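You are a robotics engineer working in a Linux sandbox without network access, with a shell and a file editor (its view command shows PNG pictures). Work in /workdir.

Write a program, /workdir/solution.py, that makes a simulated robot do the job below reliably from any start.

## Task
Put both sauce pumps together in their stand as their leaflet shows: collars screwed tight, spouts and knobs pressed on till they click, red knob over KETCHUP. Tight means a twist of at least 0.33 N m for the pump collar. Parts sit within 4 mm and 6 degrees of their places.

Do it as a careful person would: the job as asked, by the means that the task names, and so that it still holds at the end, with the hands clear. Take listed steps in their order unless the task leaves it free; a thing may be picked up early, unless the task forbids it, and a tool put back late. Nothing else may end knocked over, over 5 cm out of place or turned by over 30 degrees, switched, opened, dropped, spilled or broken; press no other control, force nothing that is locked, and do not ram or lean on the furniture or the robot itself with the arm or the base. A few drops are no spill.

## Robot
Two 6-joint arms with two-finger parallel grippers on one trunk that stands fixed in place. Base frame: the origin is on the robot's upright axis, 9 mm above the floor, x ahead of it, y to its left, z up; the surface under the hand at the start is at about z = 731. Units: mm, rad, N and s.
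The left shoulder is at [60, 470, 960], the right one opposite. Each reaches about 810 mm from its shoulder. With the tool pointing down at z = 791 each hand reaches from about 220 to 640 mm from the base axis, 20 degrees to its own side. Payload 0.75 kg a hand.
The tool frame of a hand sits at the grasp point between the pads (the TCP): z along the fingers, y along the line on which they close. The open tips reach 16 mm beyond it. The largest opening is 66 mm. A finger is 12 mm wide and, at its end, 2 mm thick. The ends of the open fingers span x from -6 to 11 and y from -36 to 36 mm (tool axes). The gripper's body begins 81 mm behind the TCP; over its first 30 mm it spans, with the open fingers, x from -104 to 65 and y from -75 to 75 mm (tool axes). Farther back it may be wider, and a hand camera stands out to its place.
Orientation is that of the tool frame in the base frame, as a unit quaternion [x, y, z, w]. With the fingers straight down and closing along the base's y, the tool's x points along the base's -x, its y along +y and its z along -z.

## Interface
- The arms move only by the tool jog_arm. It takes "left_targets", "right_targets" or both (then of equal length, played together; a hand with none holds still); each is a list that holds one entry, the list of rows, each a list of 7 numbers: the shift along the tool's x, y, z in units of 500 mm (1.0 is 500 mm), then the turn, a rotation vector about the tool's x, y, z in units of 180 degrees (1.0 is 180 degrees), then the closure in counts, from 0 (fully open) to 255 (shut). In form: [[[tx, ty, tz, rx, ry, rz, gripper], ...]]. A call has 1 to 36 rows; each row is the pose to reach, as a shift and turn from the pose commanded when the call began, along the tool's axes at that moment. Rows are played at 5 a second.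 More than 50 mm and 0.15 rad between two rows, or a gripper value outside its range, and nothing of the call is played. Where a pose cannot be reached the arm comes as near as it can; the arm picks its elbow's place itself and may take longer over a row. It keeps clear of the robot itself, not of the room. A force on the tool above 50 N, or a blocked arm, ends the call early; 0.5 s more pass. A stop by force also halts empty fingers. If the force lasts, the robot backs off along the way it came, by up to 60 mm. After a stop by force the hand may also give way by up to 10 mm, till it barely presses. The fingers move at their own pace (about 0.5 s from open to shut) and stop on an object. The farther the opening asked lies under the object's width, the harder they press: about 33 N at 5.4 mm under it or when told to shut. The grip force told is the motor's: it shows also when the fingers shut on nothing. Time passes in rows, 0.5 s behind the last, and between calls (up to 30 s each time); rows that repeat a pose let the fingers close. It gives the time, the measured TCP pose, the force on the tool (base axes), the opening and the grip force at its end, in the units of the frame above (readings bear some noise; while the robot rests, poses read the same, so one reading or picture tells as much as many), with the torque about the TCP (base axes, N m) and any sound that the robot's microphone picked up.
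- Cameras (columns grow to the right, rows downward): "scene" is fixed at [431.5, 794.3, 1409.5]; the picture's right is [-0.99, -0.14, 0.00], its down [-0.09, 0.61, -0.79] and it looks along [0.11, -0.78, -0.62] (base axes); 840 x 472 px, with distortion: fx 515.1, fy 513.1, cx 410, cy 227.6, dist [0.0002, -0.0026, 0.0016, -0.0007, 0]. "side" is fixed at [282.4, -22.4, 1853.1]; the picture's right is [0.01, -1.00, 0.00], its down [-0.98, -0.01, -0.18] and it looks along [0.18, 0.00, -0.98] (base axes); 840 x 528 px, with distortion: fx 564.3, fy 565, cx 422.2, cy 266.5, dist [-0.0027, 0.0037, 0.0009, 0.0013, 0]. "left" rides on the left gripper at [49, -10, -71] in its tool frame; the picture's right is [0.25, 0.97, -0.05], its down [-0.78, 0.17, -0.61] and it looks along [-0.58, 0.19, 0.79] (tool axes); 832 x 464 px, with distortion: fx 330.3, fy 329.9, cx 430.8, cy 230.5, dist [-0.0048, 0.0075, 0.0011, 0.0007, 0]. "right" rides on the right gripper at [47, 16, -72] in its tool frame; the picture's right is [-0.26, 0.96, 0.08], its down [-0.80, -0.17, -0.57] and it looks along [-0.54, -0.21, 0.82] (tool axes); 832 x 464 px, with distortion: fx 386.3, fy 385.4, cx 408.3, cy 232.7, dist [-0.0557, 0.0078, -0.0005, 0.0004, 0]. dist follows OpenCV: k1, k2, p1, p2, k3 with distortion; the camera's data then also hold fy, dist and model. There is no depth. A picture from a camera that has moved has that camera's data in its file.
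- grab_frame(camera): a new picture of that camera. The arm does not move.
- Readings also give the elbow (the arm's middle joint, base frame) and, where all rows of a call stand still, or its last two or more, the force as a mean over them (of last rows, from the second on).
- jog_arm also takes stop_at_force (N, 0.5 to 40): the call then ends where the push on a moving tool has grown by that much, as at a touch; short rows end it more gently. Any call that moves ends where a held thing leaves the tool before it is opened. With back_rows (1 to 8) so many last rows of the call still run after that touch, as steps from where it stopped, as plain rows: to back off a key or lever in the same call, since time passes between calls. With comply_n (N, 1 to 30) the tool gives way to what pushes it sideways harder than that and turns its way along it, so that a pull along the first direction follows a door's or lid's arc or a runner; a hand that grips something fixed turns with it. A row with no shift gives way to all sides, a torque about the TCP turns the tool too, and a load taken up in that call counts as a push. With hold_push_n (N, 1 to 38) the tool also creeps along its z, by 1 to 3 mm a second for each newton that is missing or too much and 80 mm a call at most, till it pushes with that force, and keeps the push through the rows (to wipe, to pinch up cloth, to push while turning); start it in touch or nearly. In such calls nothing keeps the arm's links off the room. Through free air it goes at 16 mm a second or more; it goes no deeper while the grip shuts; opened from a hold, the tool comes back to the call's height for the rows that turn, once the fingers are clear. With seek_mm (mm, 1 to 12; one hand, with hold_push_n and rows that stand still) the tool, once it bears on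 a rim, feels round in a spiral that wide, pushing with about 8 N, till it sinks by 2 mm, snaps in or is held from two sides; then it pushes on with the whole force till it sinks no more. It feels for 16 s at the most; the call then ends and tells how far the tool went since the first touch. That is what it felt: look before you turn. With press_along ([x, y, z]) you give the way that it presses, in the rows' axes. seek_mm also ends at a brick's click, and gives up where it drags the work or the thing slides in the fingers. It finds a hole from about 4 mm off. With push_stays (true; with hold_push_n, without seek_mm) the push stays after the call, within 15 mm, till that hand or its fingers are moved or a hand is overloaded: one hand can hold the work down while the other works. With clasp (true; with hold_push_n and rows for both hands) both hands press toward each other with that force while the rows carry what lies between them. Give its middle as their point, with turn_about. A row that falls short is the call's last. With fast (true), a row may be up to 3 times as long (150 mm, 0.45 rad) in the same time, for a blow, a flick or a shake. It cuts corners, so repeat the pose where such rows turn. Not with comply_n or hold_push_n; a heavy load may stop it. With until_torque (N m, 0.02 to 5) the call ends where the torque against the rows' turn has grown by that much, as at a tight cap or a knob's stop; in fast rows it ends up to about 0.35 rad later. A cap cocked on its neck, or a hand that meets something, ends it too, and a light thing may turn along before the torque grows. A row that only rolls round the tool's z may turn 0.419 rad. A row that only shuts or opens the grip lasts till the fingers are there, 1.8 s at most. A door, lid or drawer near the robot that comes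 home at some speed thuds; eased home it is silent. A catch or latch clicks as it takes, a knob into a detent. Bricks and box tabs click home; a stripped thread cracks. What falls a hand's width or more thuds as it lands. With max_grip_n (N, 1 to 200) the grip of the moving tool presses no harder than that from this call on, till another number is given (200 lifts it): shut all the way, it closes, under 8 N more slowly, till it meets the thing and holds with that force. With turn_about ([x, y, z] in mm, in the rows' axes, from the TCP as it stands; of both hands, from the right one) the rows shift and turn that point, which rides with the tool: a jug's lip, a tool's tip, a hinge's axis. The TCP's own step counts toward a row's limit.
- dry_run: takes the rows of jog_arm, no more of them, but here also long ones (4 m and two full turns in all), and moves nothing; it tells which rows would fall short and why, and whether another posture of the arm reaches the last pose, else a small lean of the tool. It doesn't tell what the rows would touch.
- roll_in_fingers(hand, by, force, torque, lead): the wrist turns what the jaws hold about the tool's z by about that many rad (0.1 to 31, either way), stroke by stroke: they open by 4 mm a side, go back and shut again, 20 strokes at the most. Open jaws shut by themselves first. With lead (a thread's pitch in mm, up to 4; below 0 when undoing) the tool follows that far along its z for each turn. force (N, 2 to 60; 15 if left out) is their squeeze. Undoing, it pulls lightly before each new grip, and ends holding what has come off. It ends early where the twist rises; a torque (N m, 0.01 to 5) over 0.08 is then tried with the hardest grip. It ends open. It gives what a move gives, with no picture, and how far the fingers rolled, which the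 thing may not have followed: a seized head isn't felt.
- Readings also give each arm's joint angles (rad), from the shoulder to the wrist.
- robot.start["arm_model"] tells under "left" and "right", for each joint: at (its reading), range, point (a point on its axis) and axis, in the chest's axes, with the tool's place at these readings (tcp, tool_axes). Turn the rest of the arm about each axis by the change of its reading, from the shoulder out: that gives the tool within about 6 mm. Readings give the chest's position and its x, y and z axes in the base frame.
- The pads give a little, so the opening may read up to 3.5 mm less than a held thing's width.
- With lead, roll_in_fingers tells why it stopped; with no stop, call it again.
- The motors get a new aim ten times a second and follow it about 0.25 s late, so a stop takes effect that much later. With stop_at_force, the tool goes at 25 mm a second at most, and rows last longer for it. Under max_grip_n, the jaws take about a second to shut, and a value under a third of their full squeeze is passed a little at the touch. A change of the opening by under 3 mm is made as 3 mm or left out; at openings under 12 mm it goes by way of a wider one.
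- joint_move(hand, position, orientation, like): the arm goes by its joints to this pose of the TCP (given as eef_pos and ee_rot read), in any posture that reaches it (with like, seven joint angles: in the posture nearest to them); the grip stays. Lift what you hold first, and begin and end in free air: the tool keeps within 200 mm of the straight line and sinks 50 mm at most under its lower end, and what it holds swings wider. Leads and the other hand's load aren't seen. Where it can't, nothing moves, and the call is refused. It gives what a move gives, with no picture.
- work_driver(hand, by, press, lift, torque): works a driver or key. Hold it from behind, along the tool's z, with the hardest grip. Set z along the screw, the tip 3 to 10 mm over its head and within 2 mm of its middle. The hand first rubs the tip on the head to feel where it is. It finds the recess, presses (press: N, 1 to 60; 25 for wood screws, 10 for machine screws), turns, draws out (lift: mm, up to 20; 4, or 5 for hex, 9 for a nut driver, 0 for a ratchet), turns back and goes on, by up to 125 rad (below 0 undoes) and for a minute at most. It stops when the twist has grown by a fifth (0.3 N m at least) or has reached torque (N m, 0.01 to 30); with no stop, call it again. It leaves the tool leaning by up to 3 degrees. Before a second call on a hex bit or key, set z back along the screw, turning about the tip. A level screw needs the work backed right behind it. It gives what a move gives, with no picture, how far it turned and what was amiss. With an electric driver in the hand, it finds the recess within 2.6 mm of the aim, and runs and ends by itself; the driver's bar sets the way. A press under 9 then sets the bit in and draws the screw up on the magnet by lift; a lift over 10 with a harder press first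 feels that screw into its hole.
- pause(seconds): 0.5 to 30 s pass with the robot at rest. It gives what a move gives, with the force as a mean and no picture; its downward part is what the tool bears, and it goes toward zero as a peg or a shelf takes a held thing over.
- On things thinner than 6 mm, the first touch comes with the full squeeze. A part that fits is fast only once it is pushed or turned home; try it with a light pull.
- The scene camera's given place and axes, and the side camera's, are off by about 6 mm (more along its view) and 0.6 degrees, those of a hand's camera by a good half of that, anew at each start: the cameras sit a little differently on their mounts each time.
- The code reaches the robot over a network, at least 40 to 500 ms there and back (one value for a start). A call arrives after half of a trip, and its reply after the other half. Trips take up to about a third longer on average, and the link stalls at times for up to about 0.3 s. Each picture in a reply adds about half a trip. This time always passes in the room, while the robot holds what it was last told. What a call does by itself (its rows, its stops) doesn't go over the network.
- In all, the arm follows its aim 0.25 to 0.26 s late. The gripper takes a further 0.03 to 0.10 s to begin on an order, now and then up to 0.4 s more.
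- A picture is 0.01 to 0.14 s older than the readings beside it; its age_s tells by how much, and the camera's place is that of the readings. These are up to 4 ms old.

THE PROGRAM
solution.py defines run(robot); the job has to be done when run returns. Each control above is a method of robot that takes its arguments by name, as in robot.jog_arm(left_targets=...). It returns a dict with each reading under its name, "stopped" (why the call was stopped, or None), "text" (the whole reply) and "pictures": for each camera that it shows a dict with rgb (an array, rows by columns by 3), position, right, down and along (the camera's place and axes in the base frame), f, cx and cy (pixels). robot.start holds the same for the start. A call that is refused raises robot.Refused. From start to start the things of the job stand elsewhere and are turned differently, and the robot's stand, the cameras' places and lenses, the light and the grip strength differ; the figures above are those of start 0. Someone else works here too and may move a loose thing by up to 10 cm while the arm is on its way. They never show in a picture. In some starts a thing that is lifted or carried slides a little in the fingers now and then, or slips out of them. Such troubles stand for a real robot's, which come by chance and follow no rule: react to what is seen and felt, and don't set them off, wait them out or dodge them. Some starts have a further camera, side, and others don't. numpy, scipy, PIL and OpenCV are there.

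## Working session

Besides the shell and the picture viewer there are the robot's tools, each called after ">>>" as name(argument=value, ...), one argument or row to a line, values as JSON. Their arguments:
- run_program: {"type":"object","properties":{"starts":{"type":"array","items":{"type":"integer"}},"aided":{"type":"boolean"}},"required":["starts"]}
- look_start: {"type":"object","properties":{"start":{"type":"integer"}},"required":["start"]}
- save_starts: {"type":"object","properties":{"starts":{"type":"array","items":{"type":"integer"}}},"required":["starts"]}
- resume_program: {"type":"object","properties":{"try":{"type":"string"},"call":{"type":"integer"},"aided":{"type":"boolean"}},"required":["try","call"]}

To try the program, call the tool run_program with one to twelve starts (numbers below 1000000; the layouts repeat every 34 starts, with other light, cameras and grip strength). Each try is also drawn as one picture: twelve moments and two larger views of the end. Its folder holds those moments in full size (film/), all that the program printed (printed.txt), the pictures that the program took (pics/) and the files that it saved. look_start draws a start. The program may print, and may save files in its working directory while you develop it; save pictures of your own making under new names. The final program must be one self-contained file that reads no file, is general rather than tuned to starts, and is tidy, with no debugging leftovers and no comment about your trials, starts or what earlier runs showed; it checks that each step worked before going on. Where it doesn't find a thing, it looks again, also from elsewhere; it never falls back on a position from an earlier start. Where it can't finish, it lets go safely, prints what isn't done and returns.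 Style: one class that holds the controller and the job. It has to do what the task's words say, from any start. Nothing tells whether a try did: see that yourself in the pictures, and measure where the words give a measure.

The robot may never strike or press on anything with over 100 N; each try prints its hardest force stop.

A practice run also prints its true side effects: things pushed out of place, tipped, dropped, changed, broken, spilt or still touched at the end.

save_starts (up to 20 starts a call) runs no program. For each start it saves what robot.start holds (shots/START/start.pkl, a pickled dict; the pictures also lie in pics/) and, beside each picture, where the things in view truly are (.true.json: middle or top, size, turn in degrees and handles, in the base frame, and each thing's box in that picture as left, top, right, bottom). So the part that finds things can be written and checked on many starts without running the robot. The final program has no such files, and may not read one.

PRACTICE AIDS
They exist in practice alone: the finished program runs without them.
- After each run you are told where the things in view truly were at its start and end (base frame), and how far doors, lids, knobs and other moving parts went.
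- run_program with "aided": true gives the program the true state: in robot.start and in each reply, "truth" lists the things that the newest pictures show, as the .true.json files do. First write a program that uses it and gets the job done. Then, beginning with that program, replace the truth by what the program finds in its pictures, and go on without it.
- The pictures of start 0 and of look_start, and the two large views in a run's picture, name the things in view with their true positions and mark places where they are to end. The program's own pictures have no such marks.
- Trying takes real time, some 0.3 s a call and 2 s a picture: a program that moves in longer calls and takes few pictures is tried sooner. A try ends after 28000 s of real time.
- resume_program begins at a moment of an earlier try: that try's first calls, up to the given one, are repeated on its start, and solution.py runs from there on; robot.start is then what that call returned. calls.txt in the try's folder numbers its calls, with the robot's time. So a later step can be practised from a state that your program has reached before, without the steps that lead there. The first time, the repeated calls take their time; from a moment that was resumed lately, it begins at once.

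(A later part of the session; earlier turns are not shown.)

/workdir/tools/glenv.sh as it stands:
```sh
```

View /workdir/v/a.png

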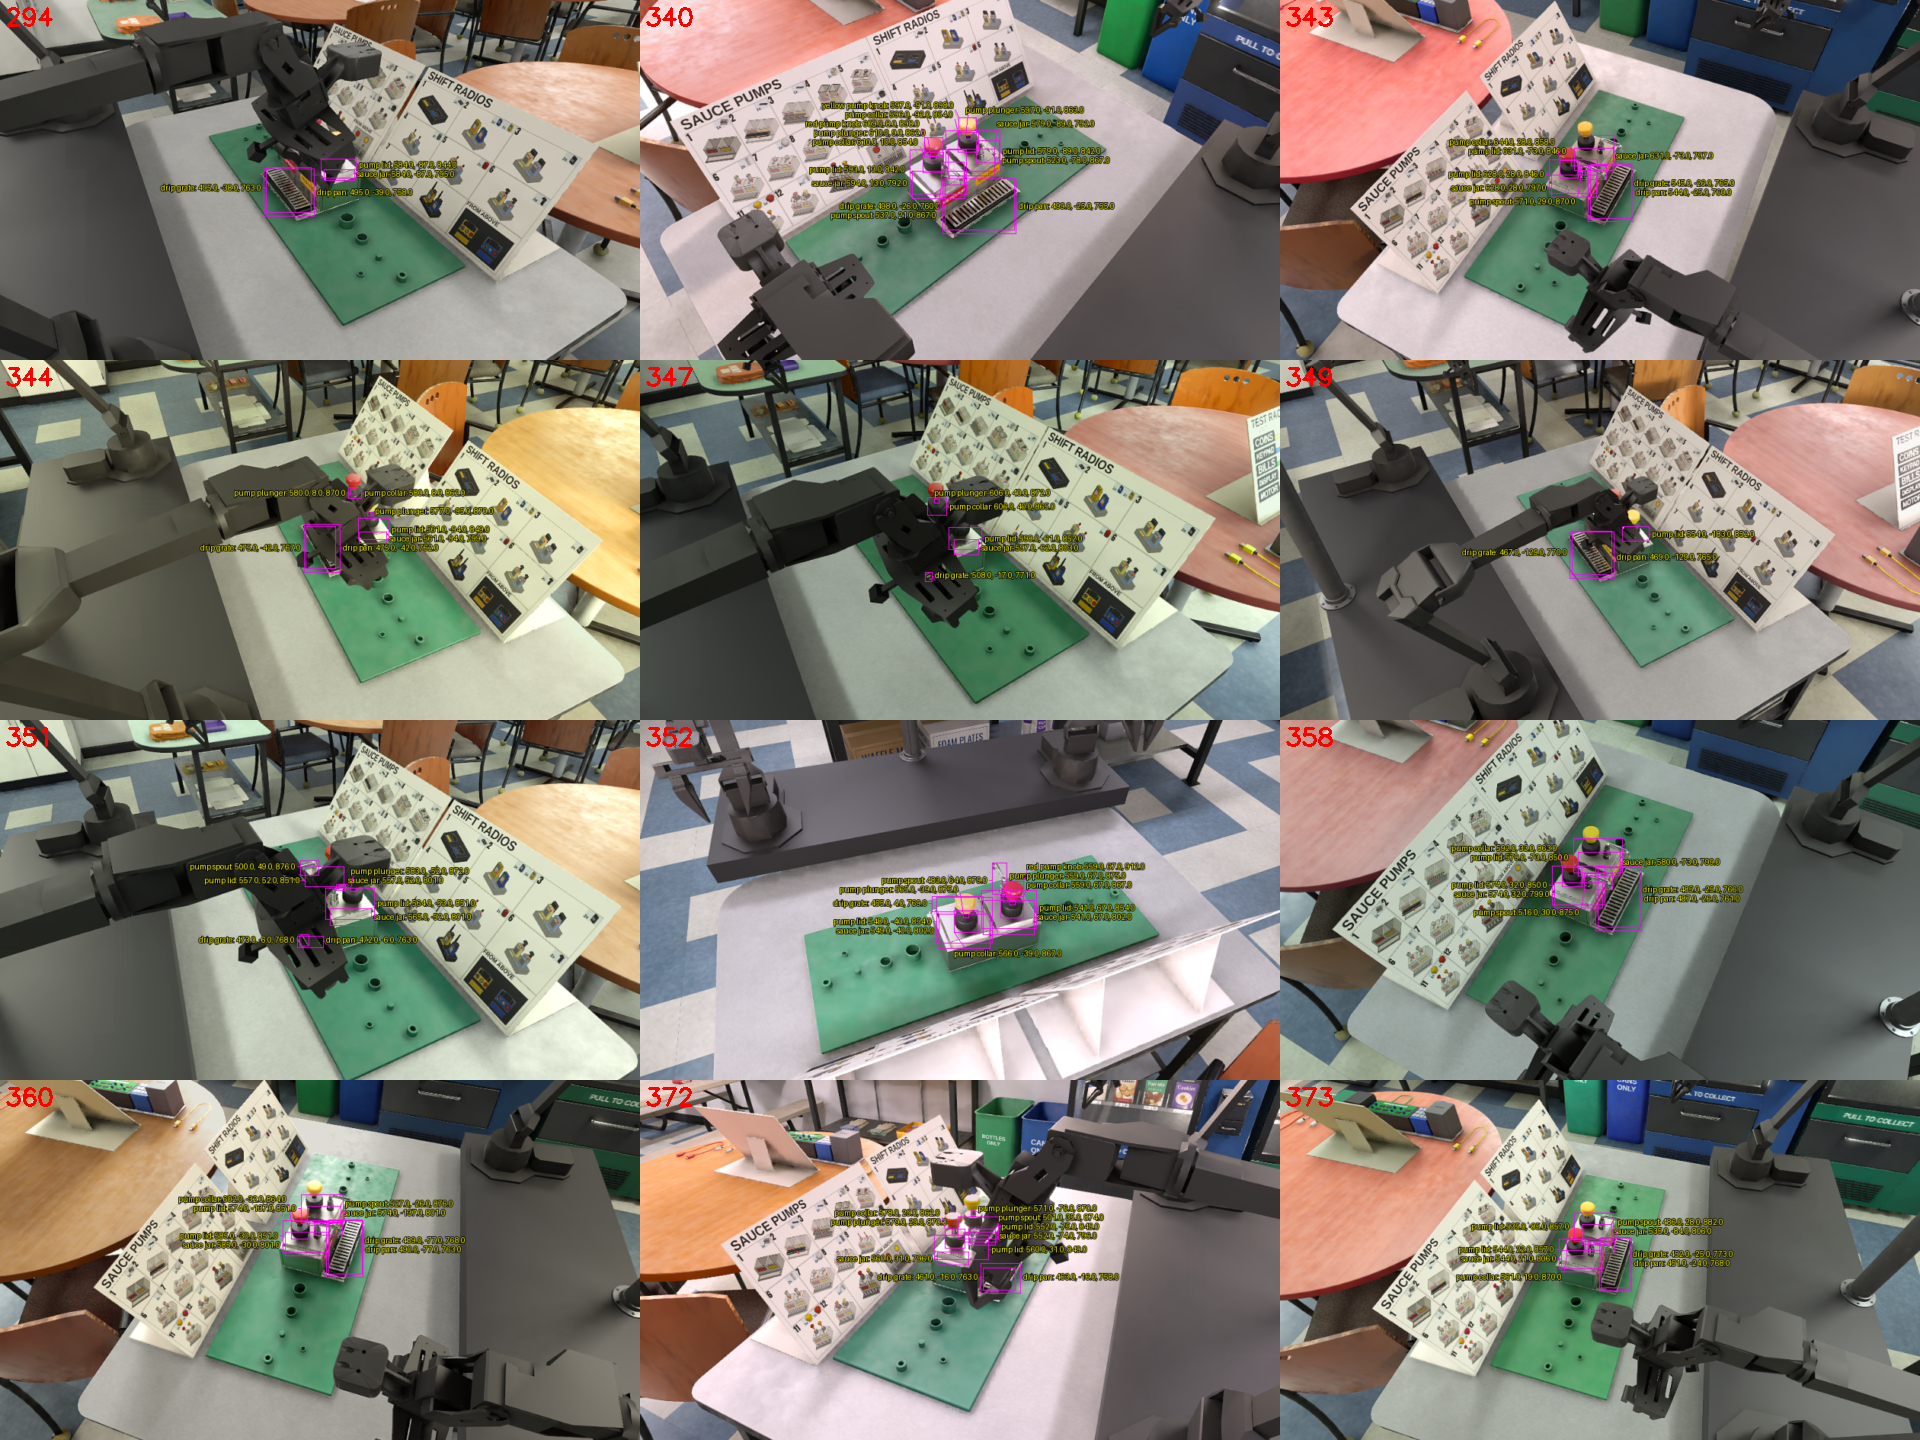

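```bash
cd /workdir && cat solution.py && echo '{"minutes":0.05,"patience":2}' > dev.json
```

```text
import sys
sys.path[:0] = ['/workdir/tools']


def run(robot):
    import dev
    dev.run(robot)
```

>>> run_program(
  starts=[340],
  aided=true,
)

```text
start 340: the program ran to its end; ended at 2 s after 3 calls; force stops 0; side effects: none; picture: runs/043_start340/film.png
truly, at the start (base frame, mm): drip pan middle [483.0, 221.0, 748.0], turned 78.0 degrees; drip grate middle [416.0, -66.0, 744.0], turned -91.0 degrees; pump barrel middle [589.0, 131.0, 786.0], turned -64.0 degrees; valve ball middle [508.0, 343.0, 748.0], turned 171.0 degrees; pump spring middle [583.0, 291.0, 765.0], turned 81.0 degrees; pump plunger middle [601.0, 234.0, 775.0], turned -122.0 degrees; sauce jar middle [683.0, 137.0, 785.0], turned 72.0 degrees; pump lid middle [676.0, 258.0, 753.0], turned -180.0 degrees; pump barrel middle [401.0, -296.0, 786.0], turned -55.0 degrees; valve ball middle [547.0, -343.0, 748.0], turned -131.0 degrees; pump spring middle [410.0, -198.0, 765.0], turned 139.0 degrees; pump plunger middle [497.0, -260.0, 775.0], turned -23.0 degrees; sauce jar middle [617.0, -224.0, 785.0], turned 69.0 degrees; pump lid middle [624.0, -354.0, 753.0], turned 3.0 degrees; pump collar middle [532.0, 147.0, 753.0], turned 67.0 degrees; pump spout middle [587.0, 340.0, 747.0], turned 145.0 degrees
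truly, at the end (base frame, mm): drip pan middle [483.0, 221.0, 748.0], turned 78.0 degrees; drip grate middle [416.0, -66.0, 744.0], turned -91.0 degrees; pump barrel middle [589.0, 131.0, 786.0], turned -64.0 degrees; valve ball middle [508.0, 343.0, 748.0], turned 171.0 degrees; pump spring middle [583.0, 291.0, 765.0], turned 81.0 degrees; pump plunger middle [601.0, 234.0, 775.0], turned -122.0 degrees; sauce jar middle [683.0, 137.0, 785.0], turned 72.0 degrees; pump lid middle [676.0, 258.0, 753.0], turned -180.0 degrees; pump barrel middle [401.0, -296.0, 786.0], turned -55.0 degrees; valve ball middle [547.0, -343.0, 748.0], turned -131.0 degrees; pump spring middle [410.0, -198.0, 765.0], turned 139.0 degrees; pump plunger middle [497.0, -260.0, 775.0], turned -23.0 degrees; sauce jar middle [617.0, -224.0, 785.0], turned 69.0 degrees; pump lid middle [624.0, -354.0, 753.0], turned 3.0 degrees; pump collar middle [532.0, 147.0, 753.0], turned 67.0 degrees; pump spout middle [587.0, 340.0, 747.0], turned 145.0 degrees
dev limit
calls 3 time 0 cpu 0 seated 0
```

```bash
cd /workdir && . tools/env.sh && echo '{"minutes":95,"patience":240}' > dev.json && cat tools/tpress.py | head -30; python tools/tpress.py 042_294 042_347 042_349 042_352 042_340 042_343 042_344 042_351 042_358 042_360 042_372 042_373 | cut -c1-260
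```

```text
"""Plunger presses: hand height and force step by step."""
import sys,re,view
for run in sys.argv[1:]:
    print('==',run);on=False;row=[]
    for l in open(view.folder(run)+'/trace.txt'):
        w=l.split()
        if len(w)<3:continue
        if w[2]=='put_in':on=w[3]=='plunger'
        if not on:continue
        nums=lambda s:[float(x) for x in s.split()]
        b=re.findall(r'\[([^\[\]]*)\]',l)
        if w[2]=='press':home=nums(b[0])[2];row=[f'{w[0]} home {home:.0f} {" ".join(w[-3:])}:'];depth=len(l)-len(l[12:].lstrip())
        elif row and w[2]=='glide' and len(b)>=3:
            e=nums(b[1]);row.append(f'{nums(b[0])[2]+e[2]-home:.0f}/{nums(b[-1])[2]:.0f}')
        elif row and w[2]=='set_upright':print(' '.join(row));row=[]
        if w[2]=='set_upright' and b:print('   lean',b[0],w[-1][:4])
        if w[2]=='pose_in' and nums(b[0])[5]>-20:print('   SEEN',b[0],w[-1][:4])
== 042_294
404 home 894 t51 a-59 35: 26/8 26/9 26/16 26/19 25/20 19/24 16/22 12/26 4/25 -5/24
   lean -4.8  8.9 -0.9 0.58
   lean -1.3  2.9 -0.1 0.61
   lean  0.3  0.7 -0.  0.65
   SEEN -2.2 -1.2  0.  -1.1  1.1 21.3 0.71
437 home 889 t49 a41 43: 29/7 29/10 29/12 28/18 27/21 18/24 8/24 -6/24
   lean -4.6  0.9 -0.2 0.46
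   lean -6.2 -0.3 -0.3 0.48
   lean -5.   2.  -0.3 0.52
   lean -5.2  1.8 -0.3 0.6
   SEEN -0.8 -7.  -0.   0.5 -0.6 13.4 0.78
473 home 888 t51 a69 43: 21/7 21/11 21/14 21/16 20/22 17/24 14/18 9/25 8/21 0/27 -0/24
   lean -8.  -0.8 -0.6 0.75
   lean -6.1 -0.6 -0.3 0.67
   lean -4.8  2.3 -0.3 0.63
   lean -4.9  2.8 -0.3 0.66
   SEEN -1.2 -5.6 -0.   0.1 -0.7 -0.9 0.92
532 home 896 t31 a27 35: 26/4 25/11 25/18 25/18 24/16 7/19 0/20
   lean -6.1 -3.2 -0.4 0.69
   lean -4.  -1.5 -0.2 0.78
   lean -1.3  0.1 -0.  0.73
   SEEN -2.3  2.1  0.   1.2 -0.2 23.4 0.61
562 home 889 t47 a60 43: 31/8 31/10 31/16 30/20 30/23 28/25 26/26 19/27 10/28 -0/27
   lean  2.2  1.7 -0.1 0.60
   lean  1.7  1.1 -0.  0.62
   lean  1.8  1.4 -0.  0.59
   lean  2.4  2.4 -0.1 0.57
   SEEN -2.7  2.8 -0.   0.3  0.3 14.7 0.70
601 home 889 t46 a11 43: 23/7 23/12 22/15 22/20 22/19 21/23 17/28 13/28 7/28 6/30 3/32 2/32 -10/31
   lean  4.4  3.3 -0.3 0.75
   lean  2.8  2.4 -0.1 0.68
   lean  0.6  1.5 -0.  0.54
   SEEN -2.2  1.5 -0.  -0.4 -0.4 -1.4 0.84
== 042_347
415 home 903 t40 a-41 35: 27/6 27/8 26/10 26/18 26/16 21/24 15/24 10/23 1/24 -1/21
   lean -1.7  1.1 -0.  0.90
   lean -1.5  0.8 -0.  0.87
   SEEN  0.1 -0.2  0.  -0.7  0.5  0.  0.94
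460 home 903 t41 a36 35: 26/8 26/8 26/12 26/16 22/19 15/19 6/20 -1/21
   lean -2.2 -1.7 -0.1 0.87
   lean -2.3 -1.7 -0.1 0.89
   lean -1.  -0.9 -0.  0.96
   SEEN  1.3 -3.2 -0.   0.4  0.1  2.4 0.92
490 home 900 t52 a78 43: 10/9 10/11 10/8 9/17 7/21 7/22 7/27 7/29 7/33 7/35 7/39 7/39
   lean -2.  -1.9 -0.1 0.72
   lean -1.2 -2.1 -0.1 0.78
   lean -0.5 -1.2 -0.  0.83
   SEEN  1.6 -1.5  0.  -0.   0.5 -0.8 0.67
== 042_349
403 home 902 t31 a31 35: 25/5 25/12 25/17 25/22 25/23 24/26 22/30 1/25 -4/31
   lean -3.8 -2.6 -0.2 0.86
   lean -3.  -1.9 -0.1 0.79
   lean -0.2 -0.4 -0.  1.0
   SEEN  0.7 -0.9  0.   0.2  0.2 -1.5 0.88
454 home 902 t11 a32 35: 26/4 26/11 26/17 26/17 26/21 22/26 16/26 14/26 13/25 6/27 5/25 -1/26
   lean -1.5 -1.1 -0.  0.72
   SEEN  1.6 -2.5 -0.   0.1 -0.5 -0.4 0.85
== 042_352
442 home 905 t52 a-26 35: 23/6 23/11 23/15 22/17 21/22 1/18 -3/28
   lean -1.1  0.9 -0.  0.84
   SEEN -0.9 -0.5 -0.  -0.9  0.3 -0.3 0.83
476 home 907 t21 a-41 35: 28/5 22/7 22/9 10/7 5/9 1/9 -2/15
   lean -0.4 -0.1 -0.  0.77
   SEEN -0.2 -0.6 -0.  -0.2  0.6 -0.9 0.88
== 042_340
412 home 892 t51 a-22 35: 26/2 24/10 22/10 12/12 1/11 -1/16
   lean -2.3 -0.3 -0.1 0.69
   lean -1.5 -0.7 -0.  0.76
   SEEN  1.3  0.7 -0.  -1.1  0.6 -1.  0.8
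452 home 892 t32 a40 35: 25/6 25/10 17/9 10/12 9/8 -1/15
   lean -1.3 -1.  -0.  0.87
   SEEN  1.2 -1.7  0.  -0.1 -0.  -0.6 0.81
== 042_343
424 home 884 t80 a-56 35: 26/6 14/6 1/6 -1/11
   lean  1.6 -0.4 -0.  0.64
   SEEN  0.6  2.2  0.  -1.4  0.1  0.4 0.94
456 home 896 t41 a33 35: 25/2 16/5 9/4 -2/7
   lean  0.3 -0.  -0.  0.96
   SEEN  0.1  0.6  0.  -0.5 -0.1 -0.7 0.90
== 042_344
411 home 899 t41 a41 35: 29/3 23/8 18/9 12/10 8/8 2/8 -1/10
   lean -0.4  0.  -0.  0.73
   SEEN  0.3  0.2  0.  -1.1 -0.1 -1.4 0.96
449 home 900 t32 a41 35: 26/7 19/8 13/9 7/9 1/8 -1/14
   lean -2.1  0.3 -0.  0.79
   lean -2.1  0.4 -0.  0.83
   lean -1.6  0.8 -0.  0.90
   SEEN  0.1 -1.7  0.  -0.2 -0.4 -0.5 0.96
== 042_351
453 home 902 t30 a-39 35: 26/1 24/6 18/7 17/3 10/7 5/6 -1/8
   lean -0.4  0.  -0.  0.79
   SEEN  0.5  0.2  0.  -0.7  0.6 -0.4 0.96
498 home 902 t30 a34 35: 21/4 19/4 13/3 -1/5
   lean -0.2  0.6 -0.  0.93
   SEEN -0.9  0.2 -0.  -0.2 -0.3 -1.  0.83
== 042_358
380 home 900 t40 a-44 35: 24/2 20/4 16/4 12/5 9/6 5/5 1/5 -1/6
   lean  0.6 -0.3 -0.  0.90
   SEEN  0.   0.3 -0.  -0.3  0.4 -0.8 1.0
421 home 899 t61 a-57 35: 27/-1 23/-0 20/2 10/3 3/4 -1/6
   lean -0.6  0.3 -0.  0.80
   SEEN  0.6  0.   0.  -0.8  1.4 -1.2 0.93
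== 042_360
424 home 902 t40 a38 35: 22/4 16/4 12/4 6/4 2/6 -1/5
   lean -0.5 -0.1 -0.  0.77
   SEEN -0.1  0.3 -0.  -1.1  0.2 -0.9 0.89
456 home 902 t21 a39 35: 24/5 20/6 18/3 10/2 3/6 -1/12
   lean -0.7  0.  -0.  0.65
   SEEN -0.4 -0.4 -0.  -0.2 -0.4 -1.2 0.86
== 042_372
455 home 902 t41 a-48 35: 26/6 20/8 19/8 5/9 -1/16
   lean -1.2  0.5 -0.  0.77
   SEEN  0.2 -0.1 -0.  -0.9  0.7 -0.5 0.92
492 home 901 t32 a40 35: 28/6 28/10 23/13 18/13 13/12 7/13 0/11 -1/16
   lean -0.6 -0.  -0.  0.88
   SEEN  1.1 -1.6  0.  -0.   0.1 -0.3 0.82
== 042_373
376 home 908 t41 a-34 35: 27/4 27/10 27/13 25/18 24/19 23/26 8/21 -1/23
   lean -1.3  0.1 -0.  0.82
   SEEN -0.1 -1.7  0.   0.1  0.5 -0.5 0.86
418 home 908 t21 a38 35: 27/9 26/15 24/13 23/14 23/17 10/16 8/16 -1/22
   lean -1.3 -1.2 -0.  0.85
   SEEN  1.1 -2.2  0.  -0.  -0.5 -0.  0.83
```

```bash
cd /workdir && . tools/env.sh && ts_ 042_294 385 505 150 | head -170
```

```text
385 glide L [596.8 13.4 931.7] t50 a-59 err [-0.2 0.7 2.1] F [2.5 -1. 2.6] w 9.9
386 glide L [596.8 13.4 931.7] t50 a-59 err [1.2 -0.4 -1.1] F [4.4 -2.9 2.6] w 9.9
387 glide L [596.8 13.4 931.7] t50 a-59 err [-1.3 -0.4 -1.7] F [5.3 -3.9 -3.1] w 9.9
388 glide L [596.8 13.4 931.7] t50 a-59 err [0.9 -0.4 3.4] F [9.6 -5.2 -1.5] w 9.9
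390 look L R stand 0.86 plu34:0.90 held [600.7 8.6 872.3] tilt 0.9 yaw -59.1
391 glide L [596.8 13.1 931.7] t50 a-59 err [-1.8 -0.5 -2.5] F [-11.2 5.5 -0.7] w 9.9
392 glide L [596.8 13.1 931.7] t50 a-59 err [-0.4 0.8 -1.6] F [0.1 -0.8 -1.3] w 9.9
393 glide L [596.8 13.1 931.7] t50 a-59 err [0.1 -0. -1. ] F [-2.9 3.3 -2.6] w 9.9
395 look L R stand 0.84 plu34:0.79 held [599.5 9.4 867.9] tilt 0.1 yaw -59.0
396 glide L [597. 13.2 921.3] t50 a-59 err [0.5 -0.8 4. ] F [-1.8 1.2 2.8] w 9.9
396 wiggle L [596.9 13.3 921.3] t50 a-59
397 press L [596.5 13.5 921.3] t51 a-59 35
398 glide L [596.5 13.5 922.2] t51 a-59 err [0.4 -0.1 3.1] F [10.3 -6.3 2.3] w 9.9
399 glide L [596.5 13.5 922.3] t51 a-59 err [0.8 0.2 2.9] F [0.9 0.6 10.3] w 9.9
400 glide L [596.5 13.5 922.2] t51 a-59 err [0.8 0.4 2. ] F [-3.2 1.5 13.5] w 9.9
401 glide L [596.5 13.5 921.2] t51 a-59 err [0.2 0.7 -1.4] F [3.6 -2.9 17.4] w 9.9
404 look L R stand 0.84 plu34:0.75 held [599.5 9.6 857.4] tilt 0.8 yaw -59.1
404 press L [596.9 13. 893.6] t51 a-59 35
405 glide L [596.9 13. 916.8] t51 a-59 err [0.6 -0.1 3.2] F [4.2 -1.7 7.8] w 9.9
406 glide L [596.9 13. 917. ] t51 a-59 err [0.6 -0.3 3. ] F [-7.4 6.7 9.4] w 9.9
407 glide L [596.9 13. 917. ] t51 a-59 err [0.6 -0.1 2.9] F [4.2 -2.8 15.7] w 9.9
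408 glide L [596.9 13. 916.9] t51 a-59 err [0.7 -0.1 2.9] F [5.2 -1.7 19.4] w 9.9
409 glide L [596.9 13. 916.8] t51 a-59 err [0.2 0.2 1.7] F [-3.1 3. 19.7] w 9.9
410 glide L [596.9 13. 915.5] t51 a-59 err [0.3 0.9 -2.5] F [1.6 -2.1 23.8] w 9.9
411 glide L [596.9 13. 910. ] t51 a-59 err [-0.3 1.2 0.1] F [0.3 0.2 21.8] w 10.0
412 glide L [596.9 13. 907.1] t51 a-59 err [-0.6 2. -1.8] F [4.3 0.7 25.5] w 9.9
413 glide L [596.9 13. 902.2] t51 a-59 err [-0.6 3. -4.6] F [-3.9 4.2 24.6] w 9.9
414 glide L [596.9 13. 894.6] t51 a-59 err [-0.8 3.6 -6.2] F [2.1 0.9 24.4] w 9.9
417 look L R stand 0.80 plu34:0.36
417 refit plunger#34 0.58 [602.3 8.8 846.6] tilt 10.2 yaw -13.1
417 set_upright [-4.8 8.9 -0.9] 0.5818181818181818
418 glide L [603.1 7.6 889. ] t51 a-59 err [-1.3 3.9 -6. ] F [-11.6 11.2 17. ] w 9.9
419 glide L [603.1 7.6 889. ] t51 a-59 err [-0.4 3. -4.7] F [-0.4 2.3 -4.7] w 9.9
421 look L R stand 0.78 bar30:0.48 plu33:0.50 plu34:0.62
421 set_upright [-1.3 2.9 -0.1] 0.6176470588235294
422 glide L [604.3 7.6 889.1] t51 a-59 err [-1.7 3.4 -6.9] F [-7.4 7.1 17. ] w 9.9
423 glide L [604.3 7.6 889.1] t51 a-59 err [-1.1 2.1 -5.2] F [5.4 -2.2 -3.7] w 9.9
425 look L R stand 0.78 bar30:0.42 plu34:0.66
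425 set_upright [0.3 0.7 -0. ] 0.6578947368421053
426 open_to L 27.93 -> 27.9
426 rise 1 [7. 6.2 5.5]
427 glide L [595. 22.2 928.5] t51 a-59 err [-0.1 -0.5 1.5] F [9. -6.5 -2.8] w 27.9
427 check_seat plunger#34 L right
429 look L R stand 0.81 bar30:0.57 plu34:0.52
429 pose_in plunger [-2.2 -1.2 0. -1.1 1.1 21.3] 0.7142857142857143
429 real 21.3
429 push_home plunger#34
429 park left
432 look R stand 0.64 plu34:0.56
433 glide R [589.7 6.4 933.4] t49 a42 err [0.1 -0.6 0.4] F [-7.5 -7.8 -0.1] w 27.5
434 look R stand 0.75 plu34:0.68
435 glide R [595. 11.2 918.9] t49 a41 err [0.4 -0.5 -0.3] F [-9. -10.1 0.6] w 27.5
437 open_to R 0.00 -> 10.0
437 press R [595.6 12.6 889.4] t49 a41 43
438 glide R [595.6 12.6 916.3] t49 a41 err [0.8 0.5 1.9] F [-4.8 -4.7 7.2] w 10.0
439 glide R [595.6 12.6 915.2] t49 a41 err [0.7 0.5 2.9] F [-1.7 -2.3 10.5] w 10.0
440 glide R [595.6 12.6 915.1] t49 a41 err [0.7 0.5 2.9] F [-3.8 -5.6 12.4] w 9.9
441 glide R [595.6 12.6 914.9] t49 a41 err [0.9 0.3 2.9] F [0.9 1.5 17.5] w 10.0
442 glide R [595.6 12.6 914.9] t49 a41 err [-0.2 -0.6 1.5] F [-5.2 -4.4 21.2] w 10.0
443 glide R [595.6 12.6 913.4] t49 a41 err [-1. -2.6 -5.7] F [-3.1 -5.2 23.6] w 10.0
444 glide R [595.6 12.6 904.7] t49 a41 err [-1.7 -4.7 -7.7] F [0.7 -1.1 24.2] w 10.0
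445 glide R [595.6 12.6 894. ] t49 a41 err [-1.6 -5.9 -11. ] F [-0.6 -1.7 24.2] w 9.9
448 look R L stand 0.74 gra24:0.51 plu34:0.47
448 set_upright [-4.6 0.9 -0.2] 0.46875
449 glide R [599.7 10.7 882.8] t49 a41 err [-3.9 0.8 -1.1] F [-11.1 -9.8 17.3] w 9.9
450 glide R [599.7 10.7 882.8] t49 a41 err [-3.5 1.5 -0.4] F [-6.1 -4.2 2.1] w 9.9
452 look R L stand 0.72 gra24:0.45 plu34:0.48
452 set_upright [-6.2 -0.3 -0.3] 0.4827586206896552
453 glide R [603.5 11. 883.1] t49 a41 err [-5.6 2.8 -2.3] F [-11.9 -9.9 17.3] w 9.9
454 glide R [603.5 11. 883.1] t49 a41 err [-5.8 2.9 -2.1] F [-1.2 0.6 3. ] w 9.9
456 look R L stand 0.73 gra24:0.39 plu34:0.53
456 set_upright [-5. 2. -0.3] 0.5277777777777778
457 glide R [603.5 9.2 883.3] t49 a41 err [-6.5 3.4 -2. ] F [3.5 5.9 9.6] w 9.9
458 glide R [603.5 9.2 883.3] t49 a41 err [-6. 4.1 -2.1] F [-13.3 -11.4 2. ] w 9.9
460 look R L stand 0.73 pan23:0.55 gra24:0.43 plu34:0.60
460 set_upright [-5.2 1.8 -0.3] 0.6
461 glide R [603.5 7.5 883.6] t49 a41 err [-6.6 4. -2.6] F [4.7 6.3 11. ] w 9.9
462 glide R [603.5 7.5 883.6] t49 a41 err [-6.1 4.9 -1.8] F [-10.7 -7.7 0.6] w 9.9
463 open_to R 27.92 -> 28.1
463 rise 1 [1.9 1. 0.3]
464 glide R [589. -3.6 921.7] t49 a41 err [-0.5 -0. 0.3] F [10.4 9.4 -1. ] w 27.9
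464 check_seat plunger#34 R left
466 look R L stand 0.75 gra24:0.39 plu34:0.77
466 pose_in plunger [-0.8 -7. -0. 0.5 -0.6 13.4] 0.7857142857142857
466 real 24.8
466 push_home plunger#34
468 look R stand 0.79 plu34:0.76
469 glide R [590.2 1.9 924.6] t51 a70 err [-0.1 -1.4 0. ] F [-12. -8.8 -0.3] w 27.9
470 look R stand 0.75 plu34:0.74
471 glide R [593.6 8. 910.3] t51 a70 err [0.5 -0.4 -0.6] F [-12.6 -9.6 -0.3] w 27.9
473 open_to R 0.00 -> 9.9
473 press R [594. 7.9 888.1] t51 a69 43
474 glide R [594. 7.9 906.6] t51 a69 err [0.6 0.9 2.9] F [-0.9 -0.4 7.3] w 9.9
475 glide R [594. 7.9 906.5] t51 a69 err [0.7 1. 2.9] F [7.6 5.1 10.7] w 9.9
476 glide R [594. 7.9 906.4] t51 a69 err [0.8 1. 2.9] F [-6.2 -3.9 13.6] w 9.9
477 glide R [594. 7.9 906.3] t51 a69 err [-0.7 0.6 2.6] F [9.6 7.1 15.5] w 10.0
478 glide R [594. 7.9 905.9] t51 a69 err [-0.4 0.6 2.7] F [-10.7 -7.6 21.8] w 10.0
479 glide R [594. 7.9 905.6] t51 a69 err [-0.8 0. -0.2] F [2.6 1.1 24.5] w 10.0
480 glide R [594. 7.9 902.5] t51 a69 err [-1.2 -1. -0.7] F [8.5 5.3 18.2] w 10.0
481 glide R [594. 7.9 898.8] t51 a69 err [-0.8 -1. -2.1] F [-0.4 -1.5 24.9] w 10.0
482 glide R [594. 7.9 893.7] t51 a69 err [-1. -1.4 2.9] F [4.6 1.8 21.1] w 10.0
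483 glide R [594. 7.9 893.6] t51 a69 err [0.1 -1.4 -5. ] F [-13.8 -12.1 27.4] w 10.0
484 glide R [594. 7.9 885.6] t51 a69 err [-0. -1.4 2.4] F [3.7 2.6 24.5] w 10.0
487 look R L stand 0.87 plu34:0.76
487 set_upright [-8. -0.8 -0.6] 0.7586206896551724
488 glide R [601.6 9. 888.9] t51 a70 err [-5. 0.8 -0.5] F [-12.9 -9.7 18. ] w 10.0
489 glide R [601.6 9. 888.9] t51 a70 err [-4.8 1.7 -0.1] F [-16.2 -11.8 2.2] w 10.0
491 look R L stand 0.87 spo32:0.58 plu34:0.68
491 set_upright [-6.1 -0.6 -0.3] 0.6774193548387096
492 glide R [602.4 9.6 889.2] t51 a70 err [-4.3 2. -1.2] F [-7.9 -5.6 18.2] w 10.0
493 glide R [602.4 9.6 889.2] t51 a70 err [-4.8 2.9 -0.8] F [8.5 6.4 0.4] w 10.0
495 look R L stand 0.88 plu34:0.64
495 set_upright [-4.8 2.3 -0.3] 0.6363636363636364
496 glide R [602.4 7.5 889.4] t51 a70 err [-5.8 3.6 -1.2] F [8.2 6.4 11.2] w 10.0
497 glide R [602.4 7.5 889.4] t51 a70 err [-5.2 5.1 -1.2] F [-4.5 -1.9 2.4] w 10.0
499 look R L stand 0.86 plu34:0.67
499 set_upright [-4.9 2.8 -0.3] 0.6666666666666666
500 glide R [602.4 4.9 889.7] t51 a70 err [-7.1 5.6 -1.7] F [9.7 8.4 10.4] w 10.0
501 glide R [602.4 4.9 889.7] t51 a70 err [-6. 5.6 3.8] F [-12.3 -8.4 0.7] w 10.0
502 open_to R 27.92 -> 28.1
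502 rise 1 [4. 3.3 3. ]
503 glide R [593.7 -10.8 932.2] t52 a69 err [-2. -0.1 -1.3] F [8.5 6.8 -2.2] w 28.1
503 check_seat plunger#34 R left
505 look R L stand 0.86 plu34:0.87
505 pose_in plunger [-1.2 -5.6 -0. 0.1 -0.7 -0.9] 0.9230769230769231
505 real 28.5
505 put_in plunger -1
505 pose_in plunger [-0.7 -0.1 0. -47.8 -317.9 -89.9] None
505 plan plunger#33 arr(1, 4, 4) 4 -> {cost=1.12 arm=right grip=40 spot=None}
505 pick R plunger#33 40
```

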